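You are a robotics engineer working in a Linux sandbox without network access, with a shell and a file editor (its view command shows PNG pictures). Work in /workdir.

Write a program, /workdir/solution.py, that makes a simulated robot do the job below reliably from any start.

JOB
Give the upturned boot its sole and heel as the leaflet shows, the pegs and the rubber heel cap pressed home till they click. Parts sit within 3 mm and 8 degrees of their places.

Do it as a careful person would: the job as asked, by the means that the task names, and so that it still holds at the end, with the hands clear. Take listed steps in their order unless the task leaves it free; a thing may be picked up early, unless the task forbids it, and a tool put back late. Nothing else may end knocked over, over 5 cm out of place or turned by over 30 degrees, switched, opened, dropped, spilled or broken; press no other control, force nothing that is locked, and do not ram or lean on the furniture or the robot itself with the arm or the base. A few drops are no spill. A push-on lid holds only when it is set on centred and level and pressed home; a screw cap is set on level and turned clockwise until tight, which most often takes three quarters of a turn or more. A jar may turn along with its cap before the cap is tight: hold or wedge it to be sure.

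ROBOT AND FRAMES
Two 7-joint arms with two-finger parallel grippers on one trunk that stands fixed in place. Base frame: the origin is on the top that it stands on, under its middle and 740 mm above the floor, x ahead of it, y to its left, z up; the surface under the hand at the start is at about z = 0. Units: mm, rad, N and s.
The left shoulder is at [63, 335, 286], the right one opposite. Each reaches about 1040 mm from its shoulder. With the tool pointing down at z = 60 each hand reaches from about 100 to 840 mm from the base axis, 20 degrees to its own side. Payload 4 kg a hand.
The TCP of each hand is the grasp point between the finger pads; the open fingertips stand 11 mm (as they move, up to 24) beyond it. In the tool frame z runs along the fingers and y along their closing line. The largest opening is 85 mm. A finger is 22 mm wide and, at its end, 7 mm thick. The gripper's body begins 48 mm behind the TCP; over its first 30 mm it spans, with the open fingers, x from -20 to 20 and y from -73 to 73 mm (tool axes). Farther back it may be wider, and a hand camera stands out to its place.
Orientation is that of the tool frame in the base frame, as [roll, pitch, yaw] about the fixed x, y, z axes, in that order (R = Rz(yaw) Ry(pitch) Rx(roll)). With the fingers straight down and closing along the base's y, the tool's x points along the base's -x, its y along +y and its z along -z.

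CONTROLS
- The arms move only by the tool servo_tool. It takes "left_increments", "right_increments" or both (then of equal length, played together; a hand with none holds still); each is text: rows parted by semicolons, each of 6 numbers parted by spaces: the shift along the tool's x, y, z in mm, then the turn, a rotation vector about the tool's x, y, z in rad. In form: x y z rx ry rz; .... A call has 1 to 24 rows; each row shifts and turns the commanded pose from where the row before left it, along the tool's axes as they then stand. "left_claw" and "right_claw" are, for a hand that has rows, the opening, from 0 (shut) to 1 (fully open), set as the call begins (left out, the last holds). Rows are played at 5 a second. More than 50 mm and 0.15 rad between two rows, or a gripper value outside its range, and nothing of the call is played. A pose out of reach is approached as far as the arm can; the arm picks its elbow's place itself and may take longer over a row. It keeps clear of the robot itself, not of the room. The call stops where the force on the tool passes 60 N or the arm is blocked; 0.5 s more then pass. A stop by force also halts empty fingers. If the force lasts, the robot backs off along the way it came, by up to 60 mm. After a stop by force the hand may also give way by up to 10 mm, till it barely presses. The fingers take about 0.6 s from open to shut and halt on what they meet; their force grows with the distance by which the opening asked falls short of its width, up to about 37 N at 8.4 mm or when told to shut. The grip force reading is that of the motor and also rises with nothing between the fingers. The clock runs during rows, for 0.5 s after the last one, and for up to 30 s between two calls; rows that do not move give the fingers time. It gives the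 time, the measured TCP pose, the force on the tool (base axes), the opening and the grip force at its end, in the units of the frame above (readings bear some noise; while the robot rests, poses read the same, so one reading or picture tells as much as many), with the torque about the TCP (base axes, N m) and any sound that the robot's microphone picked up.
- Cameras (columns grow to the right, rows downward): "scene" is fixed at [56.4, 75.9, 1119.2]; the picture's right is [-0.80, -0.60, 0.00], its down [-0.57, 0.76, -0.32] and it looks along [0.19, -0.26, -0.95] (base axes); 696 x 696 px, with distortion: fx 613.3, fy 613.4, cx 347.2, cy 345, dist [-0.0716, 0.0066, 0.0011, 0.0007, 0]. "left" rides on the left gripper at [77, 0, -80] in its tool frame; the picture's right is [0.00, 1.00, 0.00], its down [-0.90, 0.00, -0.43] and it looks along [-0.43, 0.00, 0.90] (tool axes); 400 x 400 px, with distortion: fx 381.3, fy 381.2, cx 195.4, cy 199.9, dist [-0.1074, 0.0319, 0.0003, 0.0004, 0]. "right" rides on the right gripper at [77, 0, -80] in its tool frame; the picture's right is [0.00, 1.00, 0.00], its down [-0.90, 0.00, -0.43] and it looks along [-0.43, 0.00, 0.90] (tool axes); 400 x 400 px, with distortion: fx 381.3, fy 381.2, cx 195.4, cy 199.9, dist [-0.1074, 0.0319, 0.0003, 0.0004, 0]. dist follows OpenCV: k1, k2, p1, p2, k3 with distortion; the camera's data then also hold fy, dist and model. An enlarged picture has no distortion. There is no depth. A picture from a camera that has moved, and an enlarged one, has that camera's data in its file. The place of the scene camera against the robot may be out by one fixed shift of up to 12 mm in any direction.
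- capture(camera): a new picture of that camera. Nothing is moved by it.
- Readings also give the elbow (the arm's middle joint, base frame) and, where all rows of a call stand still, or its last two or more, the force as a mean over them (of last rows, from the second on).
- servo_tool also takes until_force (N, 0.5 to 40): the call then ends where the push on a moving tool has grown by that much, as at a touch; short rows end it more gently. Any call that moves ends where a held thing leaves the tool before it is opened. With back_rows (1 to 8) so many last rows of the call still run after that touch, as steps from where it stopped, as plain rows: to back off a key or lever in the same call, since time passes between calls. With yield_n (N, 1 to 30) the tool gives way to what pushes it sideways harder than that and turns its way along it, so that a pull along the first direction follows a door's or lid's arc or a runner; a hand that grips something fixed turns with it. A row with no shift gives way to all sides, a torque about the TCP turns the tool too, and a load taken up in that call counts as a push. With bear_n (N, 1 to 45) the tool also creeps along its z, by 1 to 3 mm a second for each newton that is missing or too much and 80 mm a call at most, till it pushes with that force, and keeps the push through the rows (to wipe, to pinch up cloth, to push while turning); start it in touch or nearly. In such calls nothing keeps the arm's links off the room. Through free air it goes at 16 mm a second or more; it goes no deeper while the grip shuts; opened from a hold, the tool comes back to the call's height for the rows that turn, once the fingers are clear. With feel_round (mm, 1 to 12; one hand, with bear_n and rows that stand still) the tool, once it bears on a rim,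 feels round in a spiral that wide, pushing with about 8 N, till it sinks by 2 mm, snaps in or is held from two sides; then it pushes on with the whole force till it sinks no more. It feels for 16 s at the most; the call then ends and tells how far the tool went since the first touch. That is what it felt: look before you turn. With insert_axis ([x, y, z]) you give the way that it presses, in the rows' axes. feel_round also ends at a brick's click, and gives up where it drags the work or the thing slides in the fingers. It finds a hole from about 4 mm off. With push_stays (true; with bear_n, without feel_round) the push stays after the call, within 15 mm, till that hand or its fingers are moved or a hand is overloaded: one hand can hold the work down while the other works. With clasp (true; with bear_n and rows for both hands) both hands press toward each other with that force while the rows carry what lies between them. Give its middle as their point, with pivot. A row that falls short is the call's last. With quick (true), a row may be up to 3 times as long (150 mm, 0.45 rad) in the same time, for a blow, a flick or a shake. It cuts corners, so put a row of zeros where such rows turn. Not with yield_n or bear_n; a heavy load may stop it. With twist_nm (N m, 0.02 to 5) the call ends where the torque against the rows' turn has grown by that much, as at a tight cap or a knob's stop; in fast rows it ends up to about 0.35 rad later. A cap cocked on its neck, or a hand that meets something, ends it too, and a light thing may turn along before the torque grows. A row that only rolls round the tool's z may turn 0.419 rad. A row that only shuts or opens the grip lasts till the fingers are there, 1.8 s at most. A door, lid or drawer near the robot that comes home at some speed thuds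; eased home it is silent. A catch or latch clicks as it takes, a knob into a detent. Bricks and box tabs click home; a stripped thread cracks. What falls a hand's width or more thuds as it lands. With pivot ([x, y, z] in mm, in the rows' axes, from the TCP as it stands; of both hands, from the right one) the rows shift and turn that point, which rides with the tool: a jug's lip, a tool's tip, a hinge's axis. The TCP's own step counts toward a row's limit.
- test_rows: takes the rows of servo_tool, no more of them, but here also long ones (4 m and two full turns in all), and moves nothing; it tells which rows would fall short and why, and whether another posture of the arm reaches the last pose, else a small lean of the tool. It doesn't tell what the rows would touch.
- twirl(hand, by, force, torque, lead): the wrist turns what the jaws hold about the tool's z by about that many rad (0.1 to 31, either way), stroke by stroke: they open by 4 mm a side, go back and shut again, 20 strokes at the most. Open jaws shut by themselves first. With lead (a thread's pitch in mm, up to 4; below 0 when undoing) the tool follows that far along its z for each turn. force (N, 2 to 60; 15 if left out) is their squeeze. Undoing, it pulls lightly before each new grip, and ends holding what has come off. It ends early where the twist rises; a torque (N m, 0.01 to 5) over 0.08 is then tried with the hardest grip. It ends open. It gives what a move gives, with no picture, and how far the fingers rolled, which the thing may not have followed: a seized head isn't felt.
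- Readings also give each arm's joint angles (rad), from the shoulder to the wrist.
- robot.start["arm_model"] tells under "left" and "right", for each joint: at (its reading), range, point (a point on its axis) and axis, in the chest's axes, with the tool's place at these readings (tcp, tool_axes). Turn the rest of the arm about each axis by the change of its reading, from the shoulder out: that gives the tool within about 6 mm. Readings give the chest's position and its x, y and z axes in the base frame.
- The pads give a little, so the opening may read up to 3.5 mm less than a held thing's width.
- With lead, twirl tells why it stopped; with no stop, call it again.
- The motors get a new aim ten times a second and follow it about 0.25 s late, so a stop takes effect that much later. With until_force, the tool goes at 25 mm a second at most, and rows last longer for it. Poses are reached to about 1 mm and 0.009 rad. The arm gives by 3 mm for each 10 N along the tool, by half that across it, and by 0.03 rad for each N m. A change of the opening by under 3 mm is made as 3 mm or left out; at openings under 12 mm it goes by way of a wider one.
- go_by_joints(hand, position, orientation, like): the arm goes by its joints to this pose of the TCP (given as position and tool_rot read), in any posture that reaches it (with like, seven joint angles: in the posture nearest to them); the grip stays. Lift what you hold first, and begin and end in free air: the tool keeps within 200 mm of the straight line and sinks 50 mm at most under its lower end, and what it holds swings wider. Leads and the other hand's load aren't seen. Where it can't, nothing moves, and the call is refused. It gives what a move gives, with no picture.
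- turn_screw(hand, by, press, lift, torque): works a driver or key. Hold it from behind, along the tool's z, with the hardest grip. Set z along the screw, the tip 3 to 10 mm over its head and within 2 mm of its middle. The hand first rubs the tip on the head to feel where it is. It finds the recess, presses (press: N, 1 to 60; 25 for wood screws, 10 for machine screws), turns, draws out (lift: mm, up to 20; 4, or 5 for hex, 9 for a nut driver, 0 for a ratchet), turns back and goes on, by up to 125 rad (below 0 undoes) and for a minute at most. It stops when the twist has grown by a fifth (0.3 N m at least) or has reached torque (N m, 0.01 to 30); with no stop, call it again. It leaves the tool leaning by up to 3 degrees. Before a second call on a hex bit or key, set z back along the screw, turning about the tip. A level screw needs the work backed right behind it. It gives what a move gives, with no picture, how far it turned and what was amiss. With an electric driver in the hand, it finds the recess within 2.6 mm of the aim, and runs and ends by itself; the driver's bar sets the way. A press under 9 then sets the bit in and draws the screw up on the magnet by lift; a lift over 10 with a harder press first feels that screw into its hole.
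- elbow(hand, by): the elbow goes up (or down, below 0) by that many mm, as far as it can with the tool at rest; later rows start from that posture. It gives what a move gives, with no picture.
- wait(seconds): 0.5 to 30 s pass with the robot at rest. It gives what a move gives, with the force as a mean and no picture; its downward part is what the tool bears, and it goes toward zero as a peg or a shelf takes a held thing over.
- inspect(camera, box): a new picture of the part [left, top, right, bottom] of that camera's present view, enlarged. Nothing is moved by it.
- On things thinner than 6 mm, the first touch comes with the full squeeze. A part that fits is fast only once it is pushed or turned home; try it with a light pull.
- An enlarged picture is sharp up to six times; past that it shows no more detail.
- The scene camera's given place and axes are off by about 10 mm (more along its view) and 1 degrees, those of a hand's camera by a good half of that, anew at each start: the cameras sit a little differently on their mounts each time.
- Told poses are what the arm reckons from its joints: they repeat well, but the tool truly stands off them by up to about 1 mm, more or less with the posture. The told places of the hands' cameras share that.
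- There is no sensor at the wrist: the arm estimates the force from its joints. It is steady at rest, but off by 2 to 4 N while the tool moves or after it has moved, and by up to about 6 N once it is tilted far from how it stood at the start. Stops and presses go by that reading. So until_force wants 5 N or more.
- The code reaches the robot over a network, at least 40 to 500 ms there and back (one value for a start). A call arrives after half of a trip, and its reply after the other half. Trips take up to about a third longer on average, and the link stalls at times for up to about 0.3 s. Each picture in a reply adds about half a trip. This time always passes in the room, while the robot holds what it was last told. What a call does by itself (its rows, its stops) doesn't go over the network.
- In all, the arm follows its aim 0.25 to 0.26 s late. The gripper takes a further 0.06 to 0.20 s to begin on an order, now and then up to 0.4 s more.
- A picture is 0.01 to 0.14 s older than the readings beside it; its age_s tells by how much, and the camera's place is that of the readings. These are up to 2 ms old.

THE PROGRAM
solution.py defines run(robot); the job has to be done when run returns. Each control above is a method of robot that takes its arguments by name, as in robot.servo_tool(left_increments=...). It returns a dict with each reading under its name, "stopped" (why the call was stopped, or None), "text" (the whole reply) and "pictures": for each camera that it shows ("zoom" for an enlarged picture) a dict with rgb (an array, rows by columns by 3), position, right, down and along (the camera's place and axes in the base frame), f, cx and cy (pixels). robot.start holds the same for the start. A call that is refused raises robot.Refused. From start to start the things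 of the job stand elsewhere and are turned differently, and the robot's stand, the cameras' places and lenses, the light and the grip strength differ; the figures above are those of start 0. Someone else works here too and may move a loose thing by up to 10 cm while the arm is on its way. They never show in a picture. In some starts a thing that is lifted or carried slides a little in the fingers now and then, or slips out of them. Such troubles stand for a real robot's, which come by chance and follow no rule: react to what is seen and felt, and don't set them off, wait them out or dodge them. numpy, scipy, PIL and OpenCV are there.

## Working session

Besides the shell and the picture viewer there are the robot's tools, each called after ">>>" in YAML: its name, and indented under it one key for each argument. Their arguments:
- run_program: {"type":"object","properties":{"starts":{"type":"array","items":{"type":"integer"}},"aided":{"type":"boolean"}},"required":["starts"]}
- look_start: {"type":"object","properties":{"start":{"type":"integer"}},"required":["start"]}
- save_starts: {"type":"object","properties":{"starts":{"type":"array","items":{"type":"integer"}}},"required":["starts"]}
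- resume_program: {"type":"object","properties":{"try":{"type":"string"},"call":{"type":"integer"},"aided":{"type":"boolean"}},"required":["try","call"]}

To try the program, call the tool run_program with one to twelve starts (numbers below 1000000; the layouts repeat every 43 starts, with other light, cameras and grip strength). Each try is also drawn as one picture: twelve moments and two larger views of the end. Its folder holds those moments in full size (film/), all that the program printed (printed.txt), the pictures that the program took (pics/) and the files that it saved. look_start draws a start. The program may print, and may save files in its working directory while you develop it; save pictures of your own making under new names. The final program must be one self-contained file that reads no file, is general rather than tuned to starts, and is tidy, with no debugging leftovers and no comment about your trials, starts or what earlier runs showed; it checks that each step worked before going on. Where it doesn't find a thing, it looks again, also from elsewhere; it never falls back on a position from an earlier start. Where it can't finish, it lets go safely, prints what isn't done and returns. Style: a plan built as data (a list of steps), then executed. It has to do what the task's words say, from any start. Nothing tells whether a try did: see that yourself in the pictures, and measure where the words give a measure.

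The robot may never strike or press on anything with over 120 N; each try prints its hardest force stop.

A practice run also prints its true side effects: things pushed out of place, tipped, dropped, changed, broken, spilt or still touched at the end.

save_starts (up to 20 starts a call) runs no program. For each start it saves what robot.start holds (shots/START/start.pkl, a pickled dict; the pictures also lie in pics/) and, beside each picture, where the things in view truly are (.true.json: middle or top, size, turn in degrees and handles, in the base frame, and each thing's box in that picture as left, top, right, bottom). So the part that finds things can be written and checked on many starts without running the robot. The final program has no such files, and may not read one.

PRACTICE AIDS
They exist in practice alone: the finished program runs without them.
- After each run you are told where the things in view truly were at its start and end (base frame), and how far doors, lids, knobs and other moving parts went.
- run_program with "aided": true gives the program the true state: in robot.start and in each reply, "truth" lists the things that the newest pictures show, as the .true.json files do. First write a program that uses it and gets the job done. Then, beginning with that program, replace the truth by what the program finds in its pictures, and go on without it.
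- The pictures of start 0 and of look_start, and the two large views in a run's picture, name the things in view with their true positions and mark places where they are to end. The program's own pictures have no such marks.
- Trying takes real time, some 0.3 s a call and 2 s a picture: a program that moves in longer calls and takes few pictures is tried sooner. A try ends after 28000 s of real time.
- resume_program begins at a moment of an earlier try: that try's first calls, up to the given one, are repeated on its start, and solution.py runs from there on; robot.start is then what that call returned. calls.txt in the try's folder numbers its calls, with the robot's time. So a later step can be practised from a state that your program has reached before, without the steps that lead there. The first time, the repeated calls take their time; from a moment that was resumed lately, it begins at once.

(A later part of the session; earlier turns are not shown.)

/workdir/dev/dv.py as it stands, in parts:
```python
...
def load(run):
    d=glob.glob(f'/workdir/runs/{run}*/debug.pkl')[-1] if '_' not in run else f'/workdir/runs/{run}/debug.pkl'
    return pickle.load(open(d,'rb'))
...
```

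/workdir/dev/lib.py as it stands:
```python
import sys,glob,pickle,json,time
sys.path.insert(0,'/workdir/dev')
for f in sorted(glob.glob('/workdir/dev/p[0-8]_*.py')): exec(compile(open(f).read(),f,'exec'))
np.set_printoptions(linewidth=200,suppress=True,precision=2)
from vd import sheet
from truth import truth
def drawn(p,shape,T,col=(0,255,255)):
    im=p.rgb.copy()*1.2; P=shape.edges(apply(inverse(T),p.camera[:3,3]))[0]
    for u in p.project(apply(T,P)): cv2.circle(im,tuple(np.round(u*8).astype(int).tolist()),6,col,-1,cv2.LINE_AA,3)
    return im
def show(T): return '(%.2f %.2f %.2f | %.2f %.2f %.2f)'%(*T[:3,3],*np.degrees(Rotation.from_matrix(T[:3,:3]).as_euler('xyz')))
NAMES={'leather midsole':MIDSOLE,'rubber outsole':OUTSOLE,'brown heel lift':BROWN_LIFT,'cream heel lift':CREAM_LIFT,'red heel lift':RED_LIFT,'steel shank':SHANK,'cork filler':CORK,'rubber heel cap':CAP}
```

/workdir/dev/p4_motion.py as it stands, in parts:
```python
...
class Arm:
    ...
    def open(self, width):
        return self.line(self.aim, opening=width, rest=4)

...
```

>>> resume_program:
  try: "014_start17"
  call: 48

```text
start 17: the program ran to its end; ended at 156 s after 11 calls; force stops 0; side effects: none; picture: runs/015_start17/film.png
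truly, at the start (base frame, mm): leather midsole middle [174.0, 90.0, 5.0], turned -56.0 degrees; rubber outsole middle [292.0, 308.0, 12.0], turned 52.0 degrees; brown heel lift middle [465.0, -338.0, 19.0], turned -93.0 degrees; cream heel lift middle [473.0, -169.0, 19.0], turned -93.0 degrees; red heel lift middle [469.0, -254.0, 19.0], turned -93.0 degrees; steel shank middle [373.0, -165.0, 19.0], turned -93.0 degrees; cork filler middle [369.0, -250.0, 19.0], turned -93.0 degrees; beech peg middle [240.0, -117.0, 21.0], turned -87.0 degrees; beech peg middle [242.0, -157.0, 21.0], turned -87.0 degrees; beech peg middle [244.0, -197.0, 21.0], turned -87.0 degrees; rubber heel cap middle [365.0, -335.0, 21.0], turned -93.0 degrees; leaflet middle [641.0, 67.0, 133.0], turned -90.0 degrees; spindle middle [396.0, -806.0, 24.0], turned -90.0 degrees
truly, at the end (base frame, mm): leather midsole middle [174.0, 90.0, 5.0], turned -56.0 degrees; rubber outsole middle [292.0, 308.0, 12.0], turned 52.0 degrees; brown heel lift middle [465.0, -338.0, 19.0], turned -93.0 degrees; cream heel lift middle [473.0, -169.0, 19.0], turned -93.0 degrees; red heel lift middle [469.0, -254.0, 19.0], turned -93.0 degrees; steel shank middle [373.0, -165.0, 19.0], turned -93.0 degrees; cork filler middle [369.0, -250.0, 19.0], turned -93.0 degrees; beech peg middle [306.0, 106.0, 152.0], turned -43.0 degrees; rubber heel cap middle [365.0, -335.0, 21.0], turned -93.0 degrees; sole board middle [411.0, 305.0, 14.0], turned -85.0 degrees; peg block middle [242.0, -157.0, 8.0], turned -87.0 degrees; leaflet middle [641.0, 67.0, 133.0], turned -90.0 degrees; heel board middle [414.0, -252.0, 9.0], turned -93.0 degrees
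] [3.115, -0.009, 1.051] [-3.7, 0.1, 7.4] [-0.16, -0.39, 0.16] 5.5 None
['t: 139.3', "right joints allow a turn about the tool's z of: [3.84, -3.84]"]
14 [304.5, 106.0, 182.1] [3.115, -0.009, 1.051] [-3.6, -1.5, 13.2] [-0.2, -0.31, 0.17] 5.5 None
['t: 141.5', "right joints allow a turn about the tool's z of: [3.84, -3.84]", 'heard: snap']
20 [306.1, 108.6, 180.0] [3.114, -0.019, 1.051] [-1.4, 0.4, 19.4] [-0.16, -0.4, 0.19] 5.5 None
['t: 143.7', "right joints allow a turn about the tool's z of: [3.84, -3.84]"]
26 [307.8, 111.2, 175.5] [3.116, -0.032, 1.051] [0.3, 4.8, 23.4] [-0.05, -0.37, 0.2] 5.5 None
['t: 145.9', "right joints allow a turn about the tool's z of: [3.84, -3.84]"]
32 [308.6, 112.7, 170.6] [3.116, -0.035, 1.051] [0.1, 4.6, 31.4] [-0.24, -0.22, 0.21] 5.5 None
['t: 148.1', "right joints allow a turn about the tool's z of: [3.84, -3.84]"]
38 [309.2, 113.2, 168.0] [3.117, -0.035, 1.051] [-1.2, 4.0, 37.5] [-0.29, -0.09, 0.13] 5.5 None
['t: 150.2', "right joints allow a turn about the tool's z of: [3.84, -3.84]"]
44 [309.2, 113.2, 167.9] [3.117, -0.035, 1.051] [-2.2, 2.1, 43.6] [-0.39, -0.01, 0.13] 5.5 None
['t: 152.4', "right joints allow a turn about the tool's z of: [3.84, -3.84]"]
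dict_keys(['stopped', 'text', 't', 'left_position', 'left_tool_rot', 'left_ft_force', 'left_mean force', 'left_moment', 'left_width', 'left_grip_force', 'left_joint angles', 'left_elbow', 'right_position', 'right_tool_rot', 'right_ft_force', 'right_mean force', 'right_moment', 'right_width', 'right_grip_force', 'right_joint angles', 'right_elbow', "right joints allow a turn about the tool's z of", 'chest position', 'chest axes', 'pictures'])
t: 154.9
left_position: [389.0, 520.3, 660.1]
left_tool_rot: [3.138, -0.696, 0.522]
left_ft_force: [1.4, -1.2, 2.2]
left_mean force: [1.52, -1.2, 2.24]
left_moment: [0.03, 0.18, 0.17]
left_width: 85.3
left_grip_force: 0.2
left_joint angles: [-0.492, -0.155, 0.033, 1.052, -0.002, 1.546, 0.005]
left_elbow: [-0.0, 303.9, 702.1]
right_position: [309.4, 113.4, 169.3]
right_tool_rot: [3.119, -0.045, 1.051]
right_ft_force: [-1.1, 1.0, -0.3]
right_mean force: [-1.13, 0.91, -0.02]
right_moment: [-0.18, -0.2, 0.02]
right_width: 26.1
right_grip_force: 0.0
right_joint angles: [1.051, 0.567, -0.03, 1.546, 0.047, 0.984, -0.051]
right_elbow: [177.1, -137.0, 641.0]
right joints allow a turn about the tool's z of: [3.84, -3.84]
chest position: [0.1, -0.0, 285.8]
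chest axes: [[1.0, 0.0, 0.0], [0.0, 1.0, 0.0], [0.0, 0.0, 1.0]]
[304.2, 105.1, 199.2]
```

```bash
cd /workdir; cat runs/015_start17/printed.txt | cut -c1-250 | head -70; ls runs/015_start17/film runs/015_start17/pics runs/014_start17/film
```

```text
dict_keys(['stopped', 'text', 't', 'left_position', 'left_tool_rot', 'left_ft_force', 'left_moment', 'left_width', 'left_grip_force', 'left_joint angles', 'left_elbow', 'right_position', 'right_tool_rot', 'right_ft_force', 'right_moment', 'right_widt
t: 135.9
left_position: [389.0, 520.3, 660.1]
left_tool_rot: [3.138, -0.697, 0.522]
left_ft_force: [1.2, -1.1, 2.5]
left_moment: [0.02, 0.16, 0.16]
left_width: 85.3
left_grip_force: 0.1
left_joint angles: [-0.492, -0.155, 0.033, 1.052, -0.003, 1.546, 0.005]
left_elbow: [-0.0, 303.9, 702.1]
right_position: [304.0, 105.8, 195.9]
right_tool_rot: [3.121, -0.007, 1.049]
right_ft_force: [-1.6, 0.6, -1.2]
right_moment: [-0.11, -0.38, 0.17]
right_width: 5.5
right_grip_force: 42.0
right_joint angles: [1.056, 0.541, -0.023, 1.496, 0.038, 1.098, -0.045]
right_elbow: [171.2, -144.0, 647.0]
right joints allow a turn about the tool's z of: [3.84, -3.84]
chest position: [0.1, -0.0, 285.8]
chest axes: [[1.0, 0.0, 0.0], [0.0, 1.0, 0.0], [0.0, 0.0, 1.0]]
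t: 137.1
left_position: [389.0, 520.3, 660.2]
left_tool_rot: [3.138, -0.697, 0.522]
left_ft_force: [1.3, -1.1, 2.6]
left_moment: [0.03, 0.18, 0.17]
left_width: 85.3
left_grip_force: 0.0
left_joint angles: [-0.492, -0.155, 0.033, 1.052, -0.002, 1.546, 0.005]
left_elbow: [-0.0, 303.9, 702.1]
right_position: [304.1, 105.7, 191.8]
right_tool_rot: [3.121, -0.007, 1.049]
right_ft_force: [-2.1, 1.0, -0.9]
right_moment: [-0.16, -0.45, 0.2]
right_width: 5.5
right_grip_force: 42.2
right_joint angles: [1.056, 0.545, -0.024, 1.503, 0.038, 1.087, -0.045]
right_elbow: [171.9, -142.8, 646.1]
right joints allow a turn about the tool's z of: [3.84, -3.84]
chest position: [0.1, -0.0, 285.8]
chest axes: [[1.0, 0.0, 0.0], [0.0, 1.0, 0.0], [0.0, 0.0, 1.0]]
8 [304.4, 106.0, 187.0] [3.115, -0.009, 1.051] [-3.7, 0.1, 7.4] [-0.16, -0.39, 0.16] 5.5 None
['t: 139.3', "right joints allow a turn about the tool's z of: [3.84, -3.84]"]
14 [304.5, 106.0, 182.1] [3.115, -0.009, 1.051] [-3.6, -1.5, 13.2] [-0.2, -0.31, 0.17] 5.5 None
['t: 141.5', "right joints allow a turn about the tool's z of: [3.84, -3.84]", 'heard: snap']
20 [306.1, 108.6, 180.0] [3.114, -0.019, 1.051] [-1.4, 0.4, 19.4] [-0.16, -0.4, 0.19] 5.5 None
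['t: 143.7', "right joints allow a turn about the tool's z of: [3.84, -3.84]"]
26 [307.8, 111.2, 175.5] [3.116, -0.032, 1.051] [0.3, 4.8, 23.4] [-0.05, -0.37, 0.2] 5.5 None
['t: 145.9', "right joints allow a turn about the tool's z of: [3.84, -3.84]"]
32 [308.6, 112.7, 170.6] [3.116, -0.035, 1.051] [0.1, 4.6, 31.4] [-0.24, -0.22, 0.21] 5.5 None
['t: 148.1', "right joints allow a turn about the tool's z of: [3.84, -3.84]"]
38 [309.2, 113.2, 168.0] [3.117, -0.035, 1.051] [-1.2, 4.0, 37.5] [-0.29, -0.09, 0.13] 5.5 None
['t: 150.2', "right joints allow a turn about the tool's z of: [3.84, -3.84]"]
44 [309.2, 113.2, 167.9] [3.117, -0.035, 1.051] [-2.2, 2.1, 43.6] [-0.39, -0.01, 0.13] 5.5 None
['t: 152.4', "right joints allow a turn about the tool's z of: [3.84, -3.84]"]
dict_keys(['stopped', 'text', 't', 'left_position', 'left_tool_rot', 'left_ft_force', 'left_mean force', 'left_moment', 'left_width', 'left_grip_force', 'left_joint angles', 'left_elbow', 'right_position', 'right_tool_rot', 'right_ft_force', 'right_m
t: 154.9
left_position: [389.0, 520.3, 660.1]
left_tool_rot: [3.138, -0.696, 0.522]
left_ft_force: [1.4, -1.2, 2.2]
left_mean force: [1.52, -1.2, 2.24]
left_moment: [0.03, 0.18, 0.17]
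left_width: 85.3
left_grip_force: 0.2
left_joint angles: [-0.492, -0.155, 0.033, 1.052, -0.002, 1.546, 0.005]
left_elbow: [-0.0, 303.9, 702.1]
right_position: [309.4, 113.4, 169.3]
right_tool_rot: [3.119, -0.045, 1.051]
right_ft_force: [-1.1, 1.0, -0.3]
right_mean force: [-1.13, 0.91, -0.02]
runs/014_start17/film:
00_0s.png
01_23s.png
02_66s.png
03_90s.png
04_124s.png
05_159s.png
06_195s.png
07_245s.png
08_294s.png
09_346s.png
10_429s.png
11_485s.png

runs/015_start17/film:
00_0s.png
01_17s.png
02_23s.png
03_40s.png
04_66s.png
05_72s.png
06_90s.png
07_104s.png
08_124s.png
09_139s.png
10_148s.png
11_156s.png

runs/015_start17/pics:
077_right.json
077_right.png
```

View /workdir/runs/015_start17/film.png

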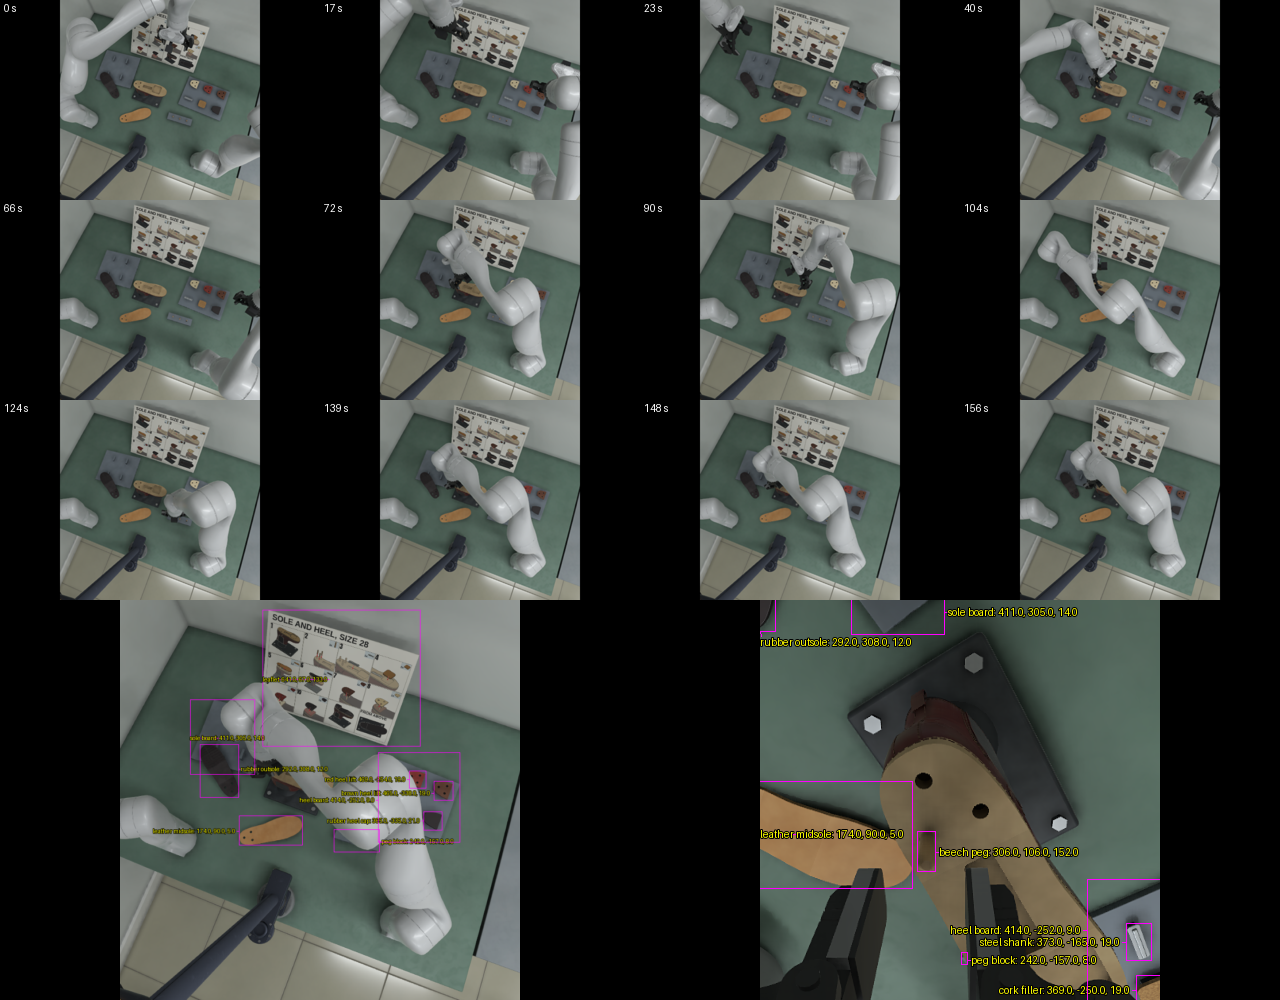

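```bash
cd /workdir; cat dev/dv.py; python3 dev/dv.py 014 p22 p28 p33 p34 p38 p39 p43 p44 p48 p49 p53 p54; grep -n "" runs/014_start17/printed.txt | sed -n 200,240p | cut -c1-220
```

```text
from lib import *
def load(run):
    d=glob.glob(f'/workdir/runs/{run}*/debug.pkl')[-1] if '_' not in run else f'/workdir/runs/{run}/debug.pkl'
    return pickle.load(open(d,'rb'))
def pic(P,n,error=None):
    r=P[n]; l=Lens(); l.error=r['error'] if error is None else error; l.table_hue=r['hue']; p=Picture(r['data'],l,r['tool'],r['width']); return p
if __name__=='__main__':
    P,F=load(sys.argv[1]); ims=[]
    for a in sys.argv[2:]:
        if a[0]=='p': im=pic(P,int(a[1:])).rgb*1.2
        else:
            k=0 if a[-1]=='a' else -1; name,n,g,gd,f,e=F[int(a.rstrip('a'))][:6]; im=drawn(pic(P,n[k],e[k]),globals()[name],f[0])
        im=np.ascontiguousarray(im); cv2.putText(im,a,(3,16),0,0.6,(255,0,0),2); ims.append(im)
    sheet(ims,'/workdir/pics/a.png',min(4,len(ims)),380,1)
200:   fit59 CREAM_LIFT p[63] (315.93 126.65 189.42 | 0.19 0.26 -89.81) sup 1.00 moved [-0.12  0.24  0.38  0.09  0.03 -0.13]
201:  r line t417 [316.6 114.7 193.6] err [ 0.1  -0.09  0.21  0.27  0.19 -0.03] w48.4 F[-1.  0.  0.]   
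202:  r line t419 [316.6 114.7 178.5] err [ 0.2  -0.09  0.21  0.27  0.19  0.08] w48.4 F[-1.  1. -0.] {'until_force': 12}  
203:   at [-0.18  0.29  0.85  0.19  0.26 -0.08]
204:  r line t421 [316.6 114.7 178.5] err [ 0.2  -0.09  0.31  0.27  0.19  0.08] w57.1 F[-1.  1. -0.] {'opening': 57.4, 'rest': 4}  
205:  r line t422 [316.6 114.7 223.5] err [-0.1   0.32  0.11  0.32  0.24 -0.03] w57.1 F[-1. -0. -1.]   
206:   fit60 CREAM_LIFT p[64] (316.27 127.13 156.80 | -0.35 0.06 -89.70) sup 0.96 moved [-0.46  0.06  1.31 -0.35  0.06  0.14]
207:STEP red heel lift
208:  r travel t427 [ 441.7 -242.6  141. ] err [ 0.32  0.12 -0.76 -0.11 -0.06  0.24] w57.1 F[-0. -0. -2.]   
209:   fit61 RED_LIFT p[65] (469.71 -241.23 15.37 | -0.13 0.07 -92.49) sup 1.00 moved [-0.14 -0.37 -1.64 -0.13  0.07  3.51]
210:  r travel t429 [ 469.3 -253.7   82.8] err [-0.11  0.34  0.48 -0.17  0.02 -0.03] w57.1 F[-2.  0. -1.]   
211:  r line t430 [ 469.3 -253.7   82.8] err [-0.11  0.34  0.38 -0.11  0.13 -0.03] w60.0 F[-1.  1. -1.] {'opening': np.float64(59.300000013975875), 'rest': 4}  
212:   fit62 RED_LIFT p[65, 66] (469.61 -240.86 16.29 | -0.19 0.22 -92.49) sup 1.00 moved [-0.36 -0.11  0.88 -0.06  0.15  0.  ]
213:  r line t432 [ 469.2 -253.3   52.7] err [-0.88  0.2   0.47 -0.31  0.08 -0.03] w60.0 F[-2. -0. -1.]   
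214:  r line t433 [ 469.1 -253.3   38.7] err [-0.04  0.02  0.37 -0.25  0.19 -0.03] w60.0 F[-2.  1. -2.] {'until_force': 8}  
215:  r line t435 [ 469.1 -253.3   38.7] err [ 0.06  0.01 -0.43  0.1   0.02 -0.03] w47.6 F[-1.  1. -1.] {'opening': 0, 'rest': 4}  
216:  r line t437 [ 469.1 -253.3   88.7] err [-0.15 -0.18  0.07  0.1   0.02 -0.03] w47.6 F[-2. -0. -1.]   
217:   fit63 RED_LIFT p[67] (468.75 -240.64 66.58 | -0.56 0.38 -92.60) sup 0.98 moved [ 0.02 -0.66  0.76 -0.36  0.16 -0.11]
218:  r travel t443 [316.9 114.4 211.7] err [-0.7  -0.53  0.08  0.38  0.02  0.07] w47.6 F[-0. -0. -1.]   
219:   fit64 RED_LIFT p[68] (316.29 127.52 189.57 | 0.35 0.36 -89.95) sup 0.99 moved [-0.18  0.66 -0.    0.34 -0.02 -0.04]
220:  r line t445 [316.3 114.2 193.7] err [-0.34  0.08  0.08  0.06 -0.16  0.22] w47.6 F[-2.  0. -1.]   
221:  r line t447 [316.3 114.2 183. ] err [-0.14 -0.31 -0.22  0.06 -0.16  0.22] w47.6 F[-2. -1. -1.] {'until_force': 12}  
222:   at [-0.34 -0.15  1.23 -0.16  0.06 -0.22]
223:  r line t449 [316.3 114.2 183. ] err [-0.14 -0.21 -0.12  0.06 -0.16  0.22] w57.1 F[-2. -1. -1.] {'opening': 56.6, 'rest': 4}  
224:  r line t450 [316.3 114.2 228. ] err [-0.14 -0.11 -0.52  0.13 -0.16  0.22] w57.1 F[-2. -1. -2.]   
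225:   fit65 RED_LIFT p[69] (315.97 127.03 160.38 | -0.28 0.52 -88.91) sup 0.94 moved [-0.32 -0.07  0.39 -0.29  0.51  0.93]
226:STEP rubber heel cap
227:  r travel t455 [ 359.  -305.2  142.9] err [ 0.27  0.05 -0.1   0.19 -0.06  0.04] w57.1 F[-0.  1. -2.]   
228:   fit66 CAP p[70] (365.35 -321.52 15.02 | 0.01 0.12 -92.44) sup 0.93 moved [ 0.03 -0.37 -2.    0.01  0.12 -2.44]
229:  r travel t462 [ 364.8 -334.3   82.5] err [-0.79 -0.03  0.21 -0.21 -0.01 -0.15] w57.1 F[-2. -0. -1.]   
230:  r line t463 [ 364.8 -334.3   82.5] err [-0.79 -0.03  0.21 -0.21 -0.01 -0.15] w57.1 F[-2. -0. -1.] {'opening': np.float64(58.7700000207097), 'rest': 4}  
231:   fit67 CAP p[70, 71] (365.63 -321.38 16.39 | -0.14 0.33 -92.52) sup 1.00 moved [-0.14  0.27  1.32 -0.15  0.21 -0.08]
232:  r line t465 [ 365.2 -334.2   52.8] err [-0.37 -0.48  0.03  0.05 -0.03 -0.23] w57.1 F[-1. -0. -2.]   
233:  r line t466 [ 365.1 -334.1   38.8] err [-0.23 -0.3   0.23  0.05 -0.03 -0.23] w57.1 F[-1.  0. -2.] {'until_force': 8}  
234:  r line t468 [ 365.1 -334.1   38.8] err [-0.13 -0.21 -0.27 -0.01  0.03 -0.23] w44.7 F[-1.  0. -2.] {'opening': 0, 'rest': 4}  
235:  r line t470 [ 365.1 -334.1   88.8] err [ 0.27 -0.23 -0.37 -0.01  0.03 -0.23] w44.7 F[-2. -0. -2.]   
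236:   fit68 CAP p[72] (364.97 -321.38 65.88 | -0.74 -1.17 -89.51) sup 0.95 moved [-0.13 -0.32 -0.27 -0.57 -1.53  3.  ]
237:  r travel t477 [316.3 113.7 212.6] err [ 0.14 -0.53  0.45  0.05  0.01 -0.04] w44.7 F[-1.  0. -1.]   
238:   fit69 CAP p[73] (315.57 127.76 188.97 | -0.13 -0.34 -89.34) sup 0.90 moved [-0.59 -0.75 -0.1  -0.14 -0.39  0.45]
239:  r line t478 [317.  113.  194.7] err [-0.04 -0.26 -0.56 -0.12  0.29  0.12] w46.7 F[-0.  0. -1.]   
240:  r line t481 [317.  113.  177.4] err [-1.14 -0.91 -9.96 -0.8   0.23 -0.11] w46.7 F[-6. -4. 17.] {'until_force': 30}  
```

View /workdir/pics/a.png

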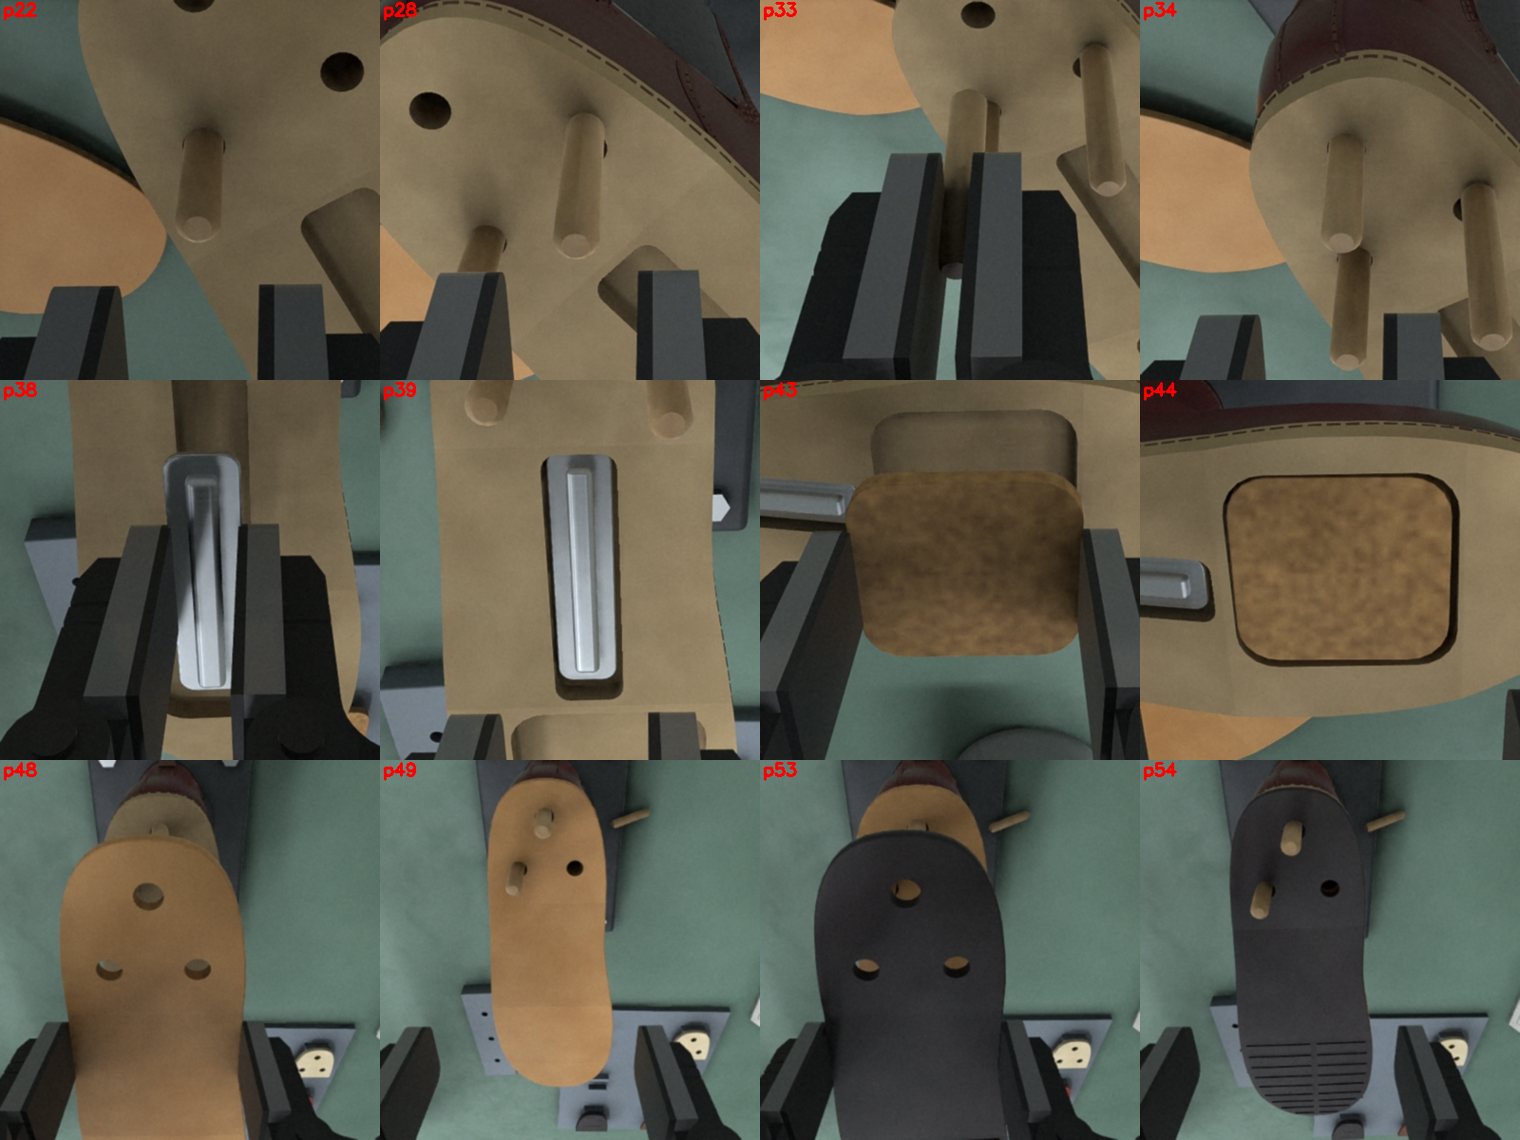

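```bash
cd /workdir; cat > solution.py <<'EOF'
def say(tag,r):
    print(tag,r["t"],r["right_position"],r["right_tool_rot"],r["right_ft_force"],r["right_width"],r["stopped"],r.get("heard"),[l for l in r["text"].split("\n") if not l.startswith(("left_","right","chest","t:"))])
def run(robot):
    r=robot.servo_tool(right_increments="2.5 1 2 0 0 0;0 0 0 0 0 0"); say("off",r)
    robot.inspect(camera="right",box=[130,130,270,270])
    r=robot.servo_tool(right_increments=";".join(["0 0 1 0 0 0"]*8),until_force=5); say("touch",r)
    r=robot.servo_tool(right_increments=";".join(["0 0 0 0 0 0"]*2),bear_n=15,feel_round=4); say("feel",r)
    robot.inspect(camera="right",box=[130,130,270,270])
    r=robot.servo_tool(right_increments=";".join(["0 0 0 0 0 0"]*4)); say("rest",r)
    r=robot.servo_tool(right_increments=";".join(["0 0 -1 0 0 0"]*12),until_force=8); say("pull",r)
    r=robot.servo_tool(right_increments=";".join(["0 0 0 0 0 0"]*4),right_claw=0.2); say("open",r)
    r=robot.servo_tool(right_increments=";".join(["0 0 -15 0 0 0"]*3)); say("up",r)
    robot.inspect(camera="right",box=[130,130,270,270])
EOF
```

```text
(no output)
```

>>> resume_program:
  try: "014_start17"
  call: 48

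```text
start 17: the program ran to its end; ended at 153 s after 10 calls; force stops 0; side effects: none; picture: runs/016_start17/film.png
truly, at the start (base frame, mm): leather midsole middle [174.0, 90.0, 5.0], turned -56.0 degrees; rubber outsole middle [292.0, 308.0, 12.0], turned 52.0 degrees; brown heel lift middle [465.0, -338.0, 19.0], turned -93.0 degrees; cream heel lift middle [473.0, -169.0, 19.0], turned -93.0 degrees; red heel lift middle [469.0, -254.0, 19.0], turned -93.0 degrees; steel shank middle [373.0, -165.0, 19.0], turned -93.0 degrees; cork filler middle [369.0, -250.0, 19.0], turned -93.0 degrees; beech peg middle [240.0, -117.0, 21.0], turned -87.0 degrees; beech peg middle [242.0, -157.0, 21.0], turned -87.0 degrees; beech peg middle [244.0, -197.0, 21.0], turned -87.0 degrees; rubber heel cap middle [365.0, -335.0, 21.0], turned -93.0 degrees; leaflet middle [641.0, 67.0, 133.0], turned -90.0 degrees; spindle middle [396.0, -806.0, 24.0], turned -90.0 degrees
truly, at the end (base frame, mm): leather midsole middle [174.0, 90.0, 5.0], turned -56.0 degrees; rubber outsole middle [292.0, 308.0, 12.0], turned 52.0 degrees; brown heel lift middle [465.0, -338.0, 19.0], turned -93.0 degrees; red heel lift middle [469.0, -254.0, 19.0], turned -93.0 degrees; steel shank middle [373.0, -165.0, 19.0], turned -93.0 degrees; cork filler middle [369.0, -250.0, 19.0], turned -93.0 degrees; beech peg middle [307.0, 117.0, 146.0], turned 174.0 degrees; beech peg middle [244.0, -197.0, 21.0], turned -87.0 degrees; rubber heel cap middle [365.0, -335.0, 21.0], turned -93.0 degrees; sole board middle [411.0, 305.0, 14.0], turned -85.0 degrees; peg block middle [242.0, -157.0, 8.0], turned -87.0 degrees; leaflet middle [641.0, 67.0, 133.0], turned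 -90.0 degrees; heel board middle [414.0, -252.0, 9.0], turned -93.0 degrees
off 136.9 [306.5, 107.5, 193.5] [3.114, -0.003, 1.049] [-2.1, 0.6, -1.5] 5.5 None None []
touch 139.2 [306.9, 108.0, 190.7] [3.114, -0.003, 1.049] [-2.1, 0.3, 0.0] 5.5 stopped in row 8 (right hand): the force on the tool changed by as much as was asked; the commanded pose now lies on the row's line, as far along as the tool got None ["stopped in row 8 (right hand): the force on the tool changed by as much as was asked; the commanded pose now lies on the row's line, as far along as the tool got"]
feel 145.4 [304.1, 107.2, 182.0] [3.1, -0.002, 1.05] [-0.3, -0.4, 0.2] 5.5 stopped in row 2 (right hand): it sank and bears again, or is held from two sides; the commanded pose is now the measured one snap ['the right tool went since the first touch: [-2.6, -0.4, -8.5]', 'heard: snap', 'stopped in row 2 (right hand): it sank and bears again, or is held from two sides; the commanded pose is now the measured one']
rest 147.0 [304.1, 107.2, 182.0] [3.1, -0.002, 1.05] [-0.6, -0.6, -0.2] 5.5 None None []
pull 150.0 [303.9, 107.8, 194.4] [3.1, -0.002, 1.05] [-0.8, 0.2, -1.1] 5.5 None pop ['heard: pop']
open 151.6 [303.9, 107.7, 193.3] [3.102, -0.002, 1.051] [-0.7, 0.2, -0.8] 16.8 None None []
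up 152.9 [302.2, 108.0, 239.2] [3.102, -0.002, 1.051] [0.0, -0.6, -0.1] 16.8 None None []
```

```bash
cd /workdir; cat dev/truth.py; python3 - <<'EOF'
import json,glob
f=sorted(glob.glob('shots/5/pics/*.true.json')); print(f)
d=json.load(open(f[-1]))
for t in (d if isinstance(d,list) else d.get('things',d)): print(t)
EOF
python3 dev/truth.py 2>/dev/null | head -50
```

```text
import json,numpy as np
def truth(n):
    T={}
    for cam in ('scene','left','right'):
        pegs=[]
        for t in json.load(open(f'/workdir/shots/{n%43}/pics/000_{cam}.true.json'))['things']:
            if t['name']=='beech peg': pegs.append(t)
            else: T[t['name']]=t
        if len(pegs)>len(T.get('pegs',[])): T['pegs']=pegs
    return T
if __name__=='__main__':
  for n in range(43):
    T=truth(n); L=T.get('leaflet'); s=f'{n:2d} '
    if L:
        a=np.radians(L['yaw']+90); nv=np.array([np.cos(a),np.sin(a)]); lv=np.array([-nv[1],nv[0]]); c=np.array(L['centre'][:2])-96*nv
        s+='L(%d,%d,%d) '%(*c,L['yaw'])
        for k in ('leather midsole','rubber outsole'):
            t=T.get(k)
            if not t: s+='   -   '; continue
            d=np.array([np.cos(np.radians(t['yaw'])),np.sin(np.radians(t['yaw']))]); w=np.array(t['centre'][:2])-22*d
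            s+=' | w(%4d,%4d) rel(%4d,%4d) y%4d t%2d z%2d'%(*w,(w-c)@nv,(w-c)@lv,t['yaw'],t['tilt'],t['centre'][2])
        t=T.get('cream heel lift')
        if t: w=np.array(t['centre'][:2]); s+=' | cream(%d,%d)'%((w-c)@nv,(w-c)@lv)
        if 'pegs' in T: s+=' peg(%d,%d)'%tuple(T['pegs'][0]['centre'][:2])
    print(s)
['shots/5/pics/000_left.true.json', 'shots/5/pics/000_right.true.json', 'shots/5/pics/000_scene.true.json']
{'name': 'leather midsole', 'centre': [386.0, 126.0, 23.0], 'size': [186.0, 65.0, 14.0], 'yaw': -84.0, 'tilt': 26, 'foot_top_z': [-2.0, 49.0], 'box': [333, 248, 385, 300]}
{'name': 'rubber outsole', 'centre': [165.0, 120.0, 9.0], 'size': [186.0, 65.0, 14.0], 'yaw': 109.0, 'tilt': 9, 'foot_top_z': [-8.0, 26.0], 'box': [262, 288, 282, 325]}
{'name': 'brown heel lift', 'centre': [485.0, -513.0, 19.0], 'size': [49.0, 51.0, 4.0], 'yaw': -89.0, 'tilt': 0, 'foot_top_z': [17.0, 22.0], 'box': [551, 498, 595, 535]}
{'name': 'cream heel lift', 'centre': [482.0, -343.0, 19.0], 'size': [48.0, 50.0, 4.0], 'yaw': -89.0, 'tilt': 0, 'foot_top_z': [17.0, 22.0], 'box': [494, 414, 531, 442]}
{'name': 'red heel lift', 'centre': [483.0, -428.0, 19.0], 'size': [48.0, 48.0, 4.0], 'yaw': -89.0, 'tilt': 0, 'foot_top_z': [17.0, 22.0], 'box': [522, 454, 560, 486]}
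{'name': 'steel shank', 'centre': [383.0, -346.0, 19.0], 'size': [50.0, 12.0, 4.0], 'yaw': -89.0, 'tilt': 0, 'foot_top_z': [17.0, 21.0], 'box': [439, 431, 460, 456]}
{'name': 'cork filler', 'centre': [384.0, -431.0, 19.0], 'size': [42.0, 40.0, 4.0], 'yaw': -89.0, 'tilt': 0, 'foot_top_z': [17.0, 21.0], 'box': [457, 472, 493, 501]}
{'name': 'beech peg', 'centre': [158.0, -220.0, 21.0], 'size': [6.0, 6.0, 34.0], 'yaw': -59.0, 'tilt': 0, 'foot_top_z': [4.0, 39.0], 'box': [282, 406, 287, 419]}
{'name': 'beech peg', 'centre': [179.0, -254.0, 21.0], 'size': [6.0, 6.0, 34.0], 'yaw': -59.0, 'tilt': 0, 'foot_top_z': [4.0, 39.0], 'box': [301, 419, 305, 431]}
{'name': 'beech peg', 'centre': [200.0, -288.0, 21.0], 'size': [6.0, 6.0, 34.0], 'yaw': -59.0, 'tilt': 0, 'foot_top_z': [4.0, 39.0], 'box': [319, 431, 323, 444]}
{'name': 'rubber heel cap', 'centre': [385.0, -515.0, 21.0], 'size': [47.0, 47.0, 7.0], 'yaw': -89.0, 'tilt': 0, 'foot_top_z': [17.0, 24.0], 'box': [487, 517, 528, 556]}
{'name': 'leaflet', 'centre': [582.0, -39.0, 133.0], 'size': [420.0, 193.0, 265.0], 'yaw': -85.0, 'tilt': 0, 'foot_top_z': [0.0, 265.0], 'box': [388, 136, 599, 395]}
{'name': 'heel board', 'centre': [429.0, -430.0, 9.0], 'size': [260.0, 190.0, 17.0], 'yaw': -89.0, 'tilt': 0, 'foot_top_z': [0.0, 17.0], 'box': [407, 407, 612, 584]}
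 0 L(534,-69,-85)  | w( 384, 220) rel(-123, 301) y-173 t 2 z14 | w( 138, 114) rel(-377, 218) y-108 t11 z 9 | cream(-92,-284) peg(216,-394)
 1 L(463,227,-88)  | w( 169, 245) rel(-292,  27) y  91 t 2 z 5 | w( 180,  81) rel(-287,-136) y-169 t 6 z12 | cream(-37,-354) peg(202,-35)
 2 L(551,-155,-89)  | w( 189, 158) rel(-356, 320) y-127 t 8 z10 | w( 420, -93) rel(-129,  64) y-104 t 2 z 6 | cream(-110,-154)
 3 L(495,-34,-92)    -    | w( 193, 282) rel(-312, 306) y -58 t 1 z 9 | cream(-71,-158) peg(189,-225)
 4 L(552,66,-90)  | w( 214, 292) rel(-337, 226) y   1 t 1 z 8 | w( 387,  47) rel(-164, -18) y  -3 t 7 z13 | cream(-100,-247) peg(156,-71)
 5 L(486,-47,-85)  | w( 383, 147) rel( -85, 203) y -84 t26 z23 | w( 172,  99) rel(-300, 173) y 109 t 9 z 9 | cream(-30,-294) peg(158,-220)
 6 L(540,51,-94)  | w( 238, 367) rel(-322, 293) y-177 t11 z16 | w( 130, 175) rel(-417,  94) y -38 t 2 z 6 | cream(-87,-219)
 7 L(286,204,-45)  | w( 206, 163) rel( -85,  27) y-152 t 1 z 9 | w(-149,  84) rel(-392, 223) y-152 t 6 z11 | cream(-108,-174) peg(72,-124)
 8 L(549,16,-92)  | w( 463,  38) rel( -86,  18) y-106 t 2 z 5 | w( 119, 202) rel(-435, 171) y  11 t11 z18 | cream(-71,-257) peg(134,-110)
 9 L(550,185,-89)  | w( 408, 447) rel(-136, 264) y-105 t 0 z25 | w( 189, 491) rel(-354, 312) y -23 t 1 z 9 | cream(-92,-185) peg(133,-7)
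10 L(493,158,-90)  | w( 276, 255) rel(-216,  97) y  -6 t 2 z 5 | w( 217, 507) rel(-275, 349) y -94 t 1 z15 | cream(-82,-179) peg(141,20)
11 L(471,85,-90)  | w( 291, 434) rel(-179, 349) y -80 t 1 z15 | w( 316, 154) rel(-154,  69) y  94 t 9 z18 | cream(-76,-203)
12 L(537,98,-89)  | w( 280, 392) rel(-251, 299) y-167 t 0 z15 | w( 247, 212) rel(-287, 118) y 121 t 4 z24 | cream(-87,-255)
13 L(495,88,-90)  | w( 121, 109) rel(-373,  21) y  12 t 1 z 7 | w( 356,  95) rel(-138,   7) y  51 t 4 z14 | cream(-96,-301) peg(76,-158)
14 L(475,87,-94)  | w( 371, 279) rel(-116, 183) y  97 t 6 z11 | w(  81, 159) rel(-397,  44) y -38 t 1 z 7 | cream(-45,-302) peg(205,-214)
15 L(528,213,-84)  | w( 179, 161) rel(-352, -16) y  86 t 2 z 5 | w( 170, 436) rel(-333, 258) y  -9 t 9 z12 | cream(-101,-273) peg(251,-26)
16 L(495,67,-90)  | w( 401, 233) rel( -93, 166) y-166 t 7 z11 | w( 148, 150) rel(-346,  83) y -95 t 2 z 6 | cream(-67,-180) peg(99,-39)
17 L(545,67,-90)  | w( 161, 108) rel(-383,  41) y -56 t 2 z 5 | w( 278, 290) rel(-266, 223) y  52 t 4 z12 | cream(-72,-236) peg(240,-117)
18 L(545,-6,-91)  | w( 483,  89) rel( -62,  94) y  97 t 1 z 8 | w( 264, 158) rel(-283, 160) y   1 t 1 z 9 | cream(-69,-194) peg(275,-150)
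19 L(537,202,-90)  | w( 403, 482) rel(-133, 280) y-128 t 4 z13 | w( 247, 214) rel(-289,  12) y 101 t18 z15 | cream(-69,-297) peg(136,-11)
20 L(550,68,-89)  | w( 366, 309) rel(-179, 244) y -86 t24 z23 | w( 183,  33) rel(-367, -28) y  18 t 1 z10 | cream(-75,-256) peg(240,-86)
21 L(536,177,-91)  | w( 305, 501) rel(-236, 319) y 101 t10 z18 | w( 251, 305) rel(-286, 123) y 169 t 2 z 6 | cream(-61,-182)
22 L(498,24,-89)  | w( 429, 414) rel( -62, 391) y  63 t15 z17 | w( 269, 338) rel(-222, 318) y-126 t 9 z16 | cream(-85,-111)
23 L(552,112,-91)  | w( 219, 323) rel(-336, 205) y  77 t10 z 9 | w( 186,  25) rel(-364, -93) y  18 t 1 z10 | cream(-76,-222) peg(205,-156)
24 L(452,17,-89)  | w( 322, 107) rel(-128,  92) y 120 t 1 z 7 | w( 121, 108) rel(-328,  96) y-174 t 7 z12 | cream(-110,-89) peg(125,-201)
25 L(545,67,-90)  | w( 510, 379) rel( -34, 312) y 146 t 5 z12 | w( 227, 323) rel(-317, 256) y -94 t 2 z 6 | cream(-60,-194)
26 L(497,54,-91)  | w( 286, 394) rel(-216, 335) y-140 t10 z18 | w( 121,   6) rel(-374, -55) y  72 t 2 z 6 | cream(-57,-231) peg(200,-152)
27 L(491,69,-89)  | w( 335, 196) rel(-152, 129) y  82 t27 z21 | w( 149,  29) rel(-342, -34) y -61 t 1 z10 | cream(-100,-250) peg(100,-152)
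28 L(546,121,-91)  | w( 471, 321) rel( -77, 198) y-116 t11 z14 | w( 296, 403) rel(-254, 277) y-132 t14 z15 | cream(-94,-306) peg(238,-123)
29 L(545,74,-88)  | w( 446,  50) rel( -99, -20) y-136 t 5 z11 | w( 240, 217) rel(-299, 153) y 135 t 6 z11 | cream(-94,-233) peg(145,-105)
30 L(545,268,-92)  | w( 227, 169) rel(-314,-110) y  93 t 2 z 5 | w( 444, 251) rel( -99, -20) y-173 t 2 z11 | cream(-69,-319) peg(219,-81)
31 L(537,58,-90)  | w( 354, 375) rel(-182, 317) y -83 t15 z22 | w( 172, 206) rel(-364, 148) y  -9 t 1 z 9 | cream(-68,-223)
32 L(477,-38,-90)  | w( 306, 336) rel(-170, 374) y  26 t 0 z15 | w( 146,  84) rel(-330, 122) y-112 t 2 z 6 | cream(-87,-159)
33 L(196,288,-44)  | w( 209, 158) rel( -84, -99) y-131 t 1 z 9 | w(-152, 167) rel(-329, 166) y  46 t13 z18 | cream(-65,-328)
34 L(499,204,-89)  | w( 421, 439) rel( -73, 236) y 104 t13 z13 | w( 223, 454) rel(-271, 255) y-157 t10 z14 | cream(-16,-281) peg(162,-7)
35 L(543,73,-91)  | w( 442, 138) rel(-101,  62) y-143 t 1 z 9 | w( 247, 200) rel(-297, 121) y  76 t 4 z 9 | cream(-80,-233) peg(134,-51)
36 L(547,61,-92)  | w( 494, 349) rel( -63, 285) y  98 t16 z14 | w( 269, 236) rel(-284, 165) y 120 t 8 z10 | cream(-65,-242) peg(208,-164)
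37 L(545,67,-90)  | w( 488,  51) rel( -56, -15) y  93 t 2 z 5 | w( 137, 172) rel(-407, 105) y-132 t 5 z 9 | cream(-95,-215) peg(217,-71)
38 L(551,67,-89)  | w( 364, 373) rel(-180, 309) y  29 t10 z17 | w( 187,  72) rel(-363,  11) y 154 t 2 z 6 | cream(-82,-175) peg(174,-107)
39 L(550,160,-90)  | w( 407, 343) rel(-142, 183) y   7 t 3 z12 | w( 295, 474) rel(-254, 314) y  96 t16 z17 | cream(-102,-201) peg(244,-14)
40 L(497,267,-78)  | w( 361, 424) rel(-100, 182) y -85 t 0 z25 | w( 174, 431) rel(-281, 227) y  12 t 4 z13 | cream(-71,-259) peg(219,13)
41 L(550,-136,-89)  | w( 393, 209) rel(-150, 349) y-115 t 1 z15 | w( 164, 125) rel(-381, 269) y 133 t 7 z10 | cream(-104,-147) peg(182,-328)
42 L(550,2,-88)  | w( 305, 118) rel(-240, 123) y   5 t17 z12 | w( 206, 281) rel(-334, 290) y  -6 t10 z12 | cream(-70,-154) peg(185,-236)
```

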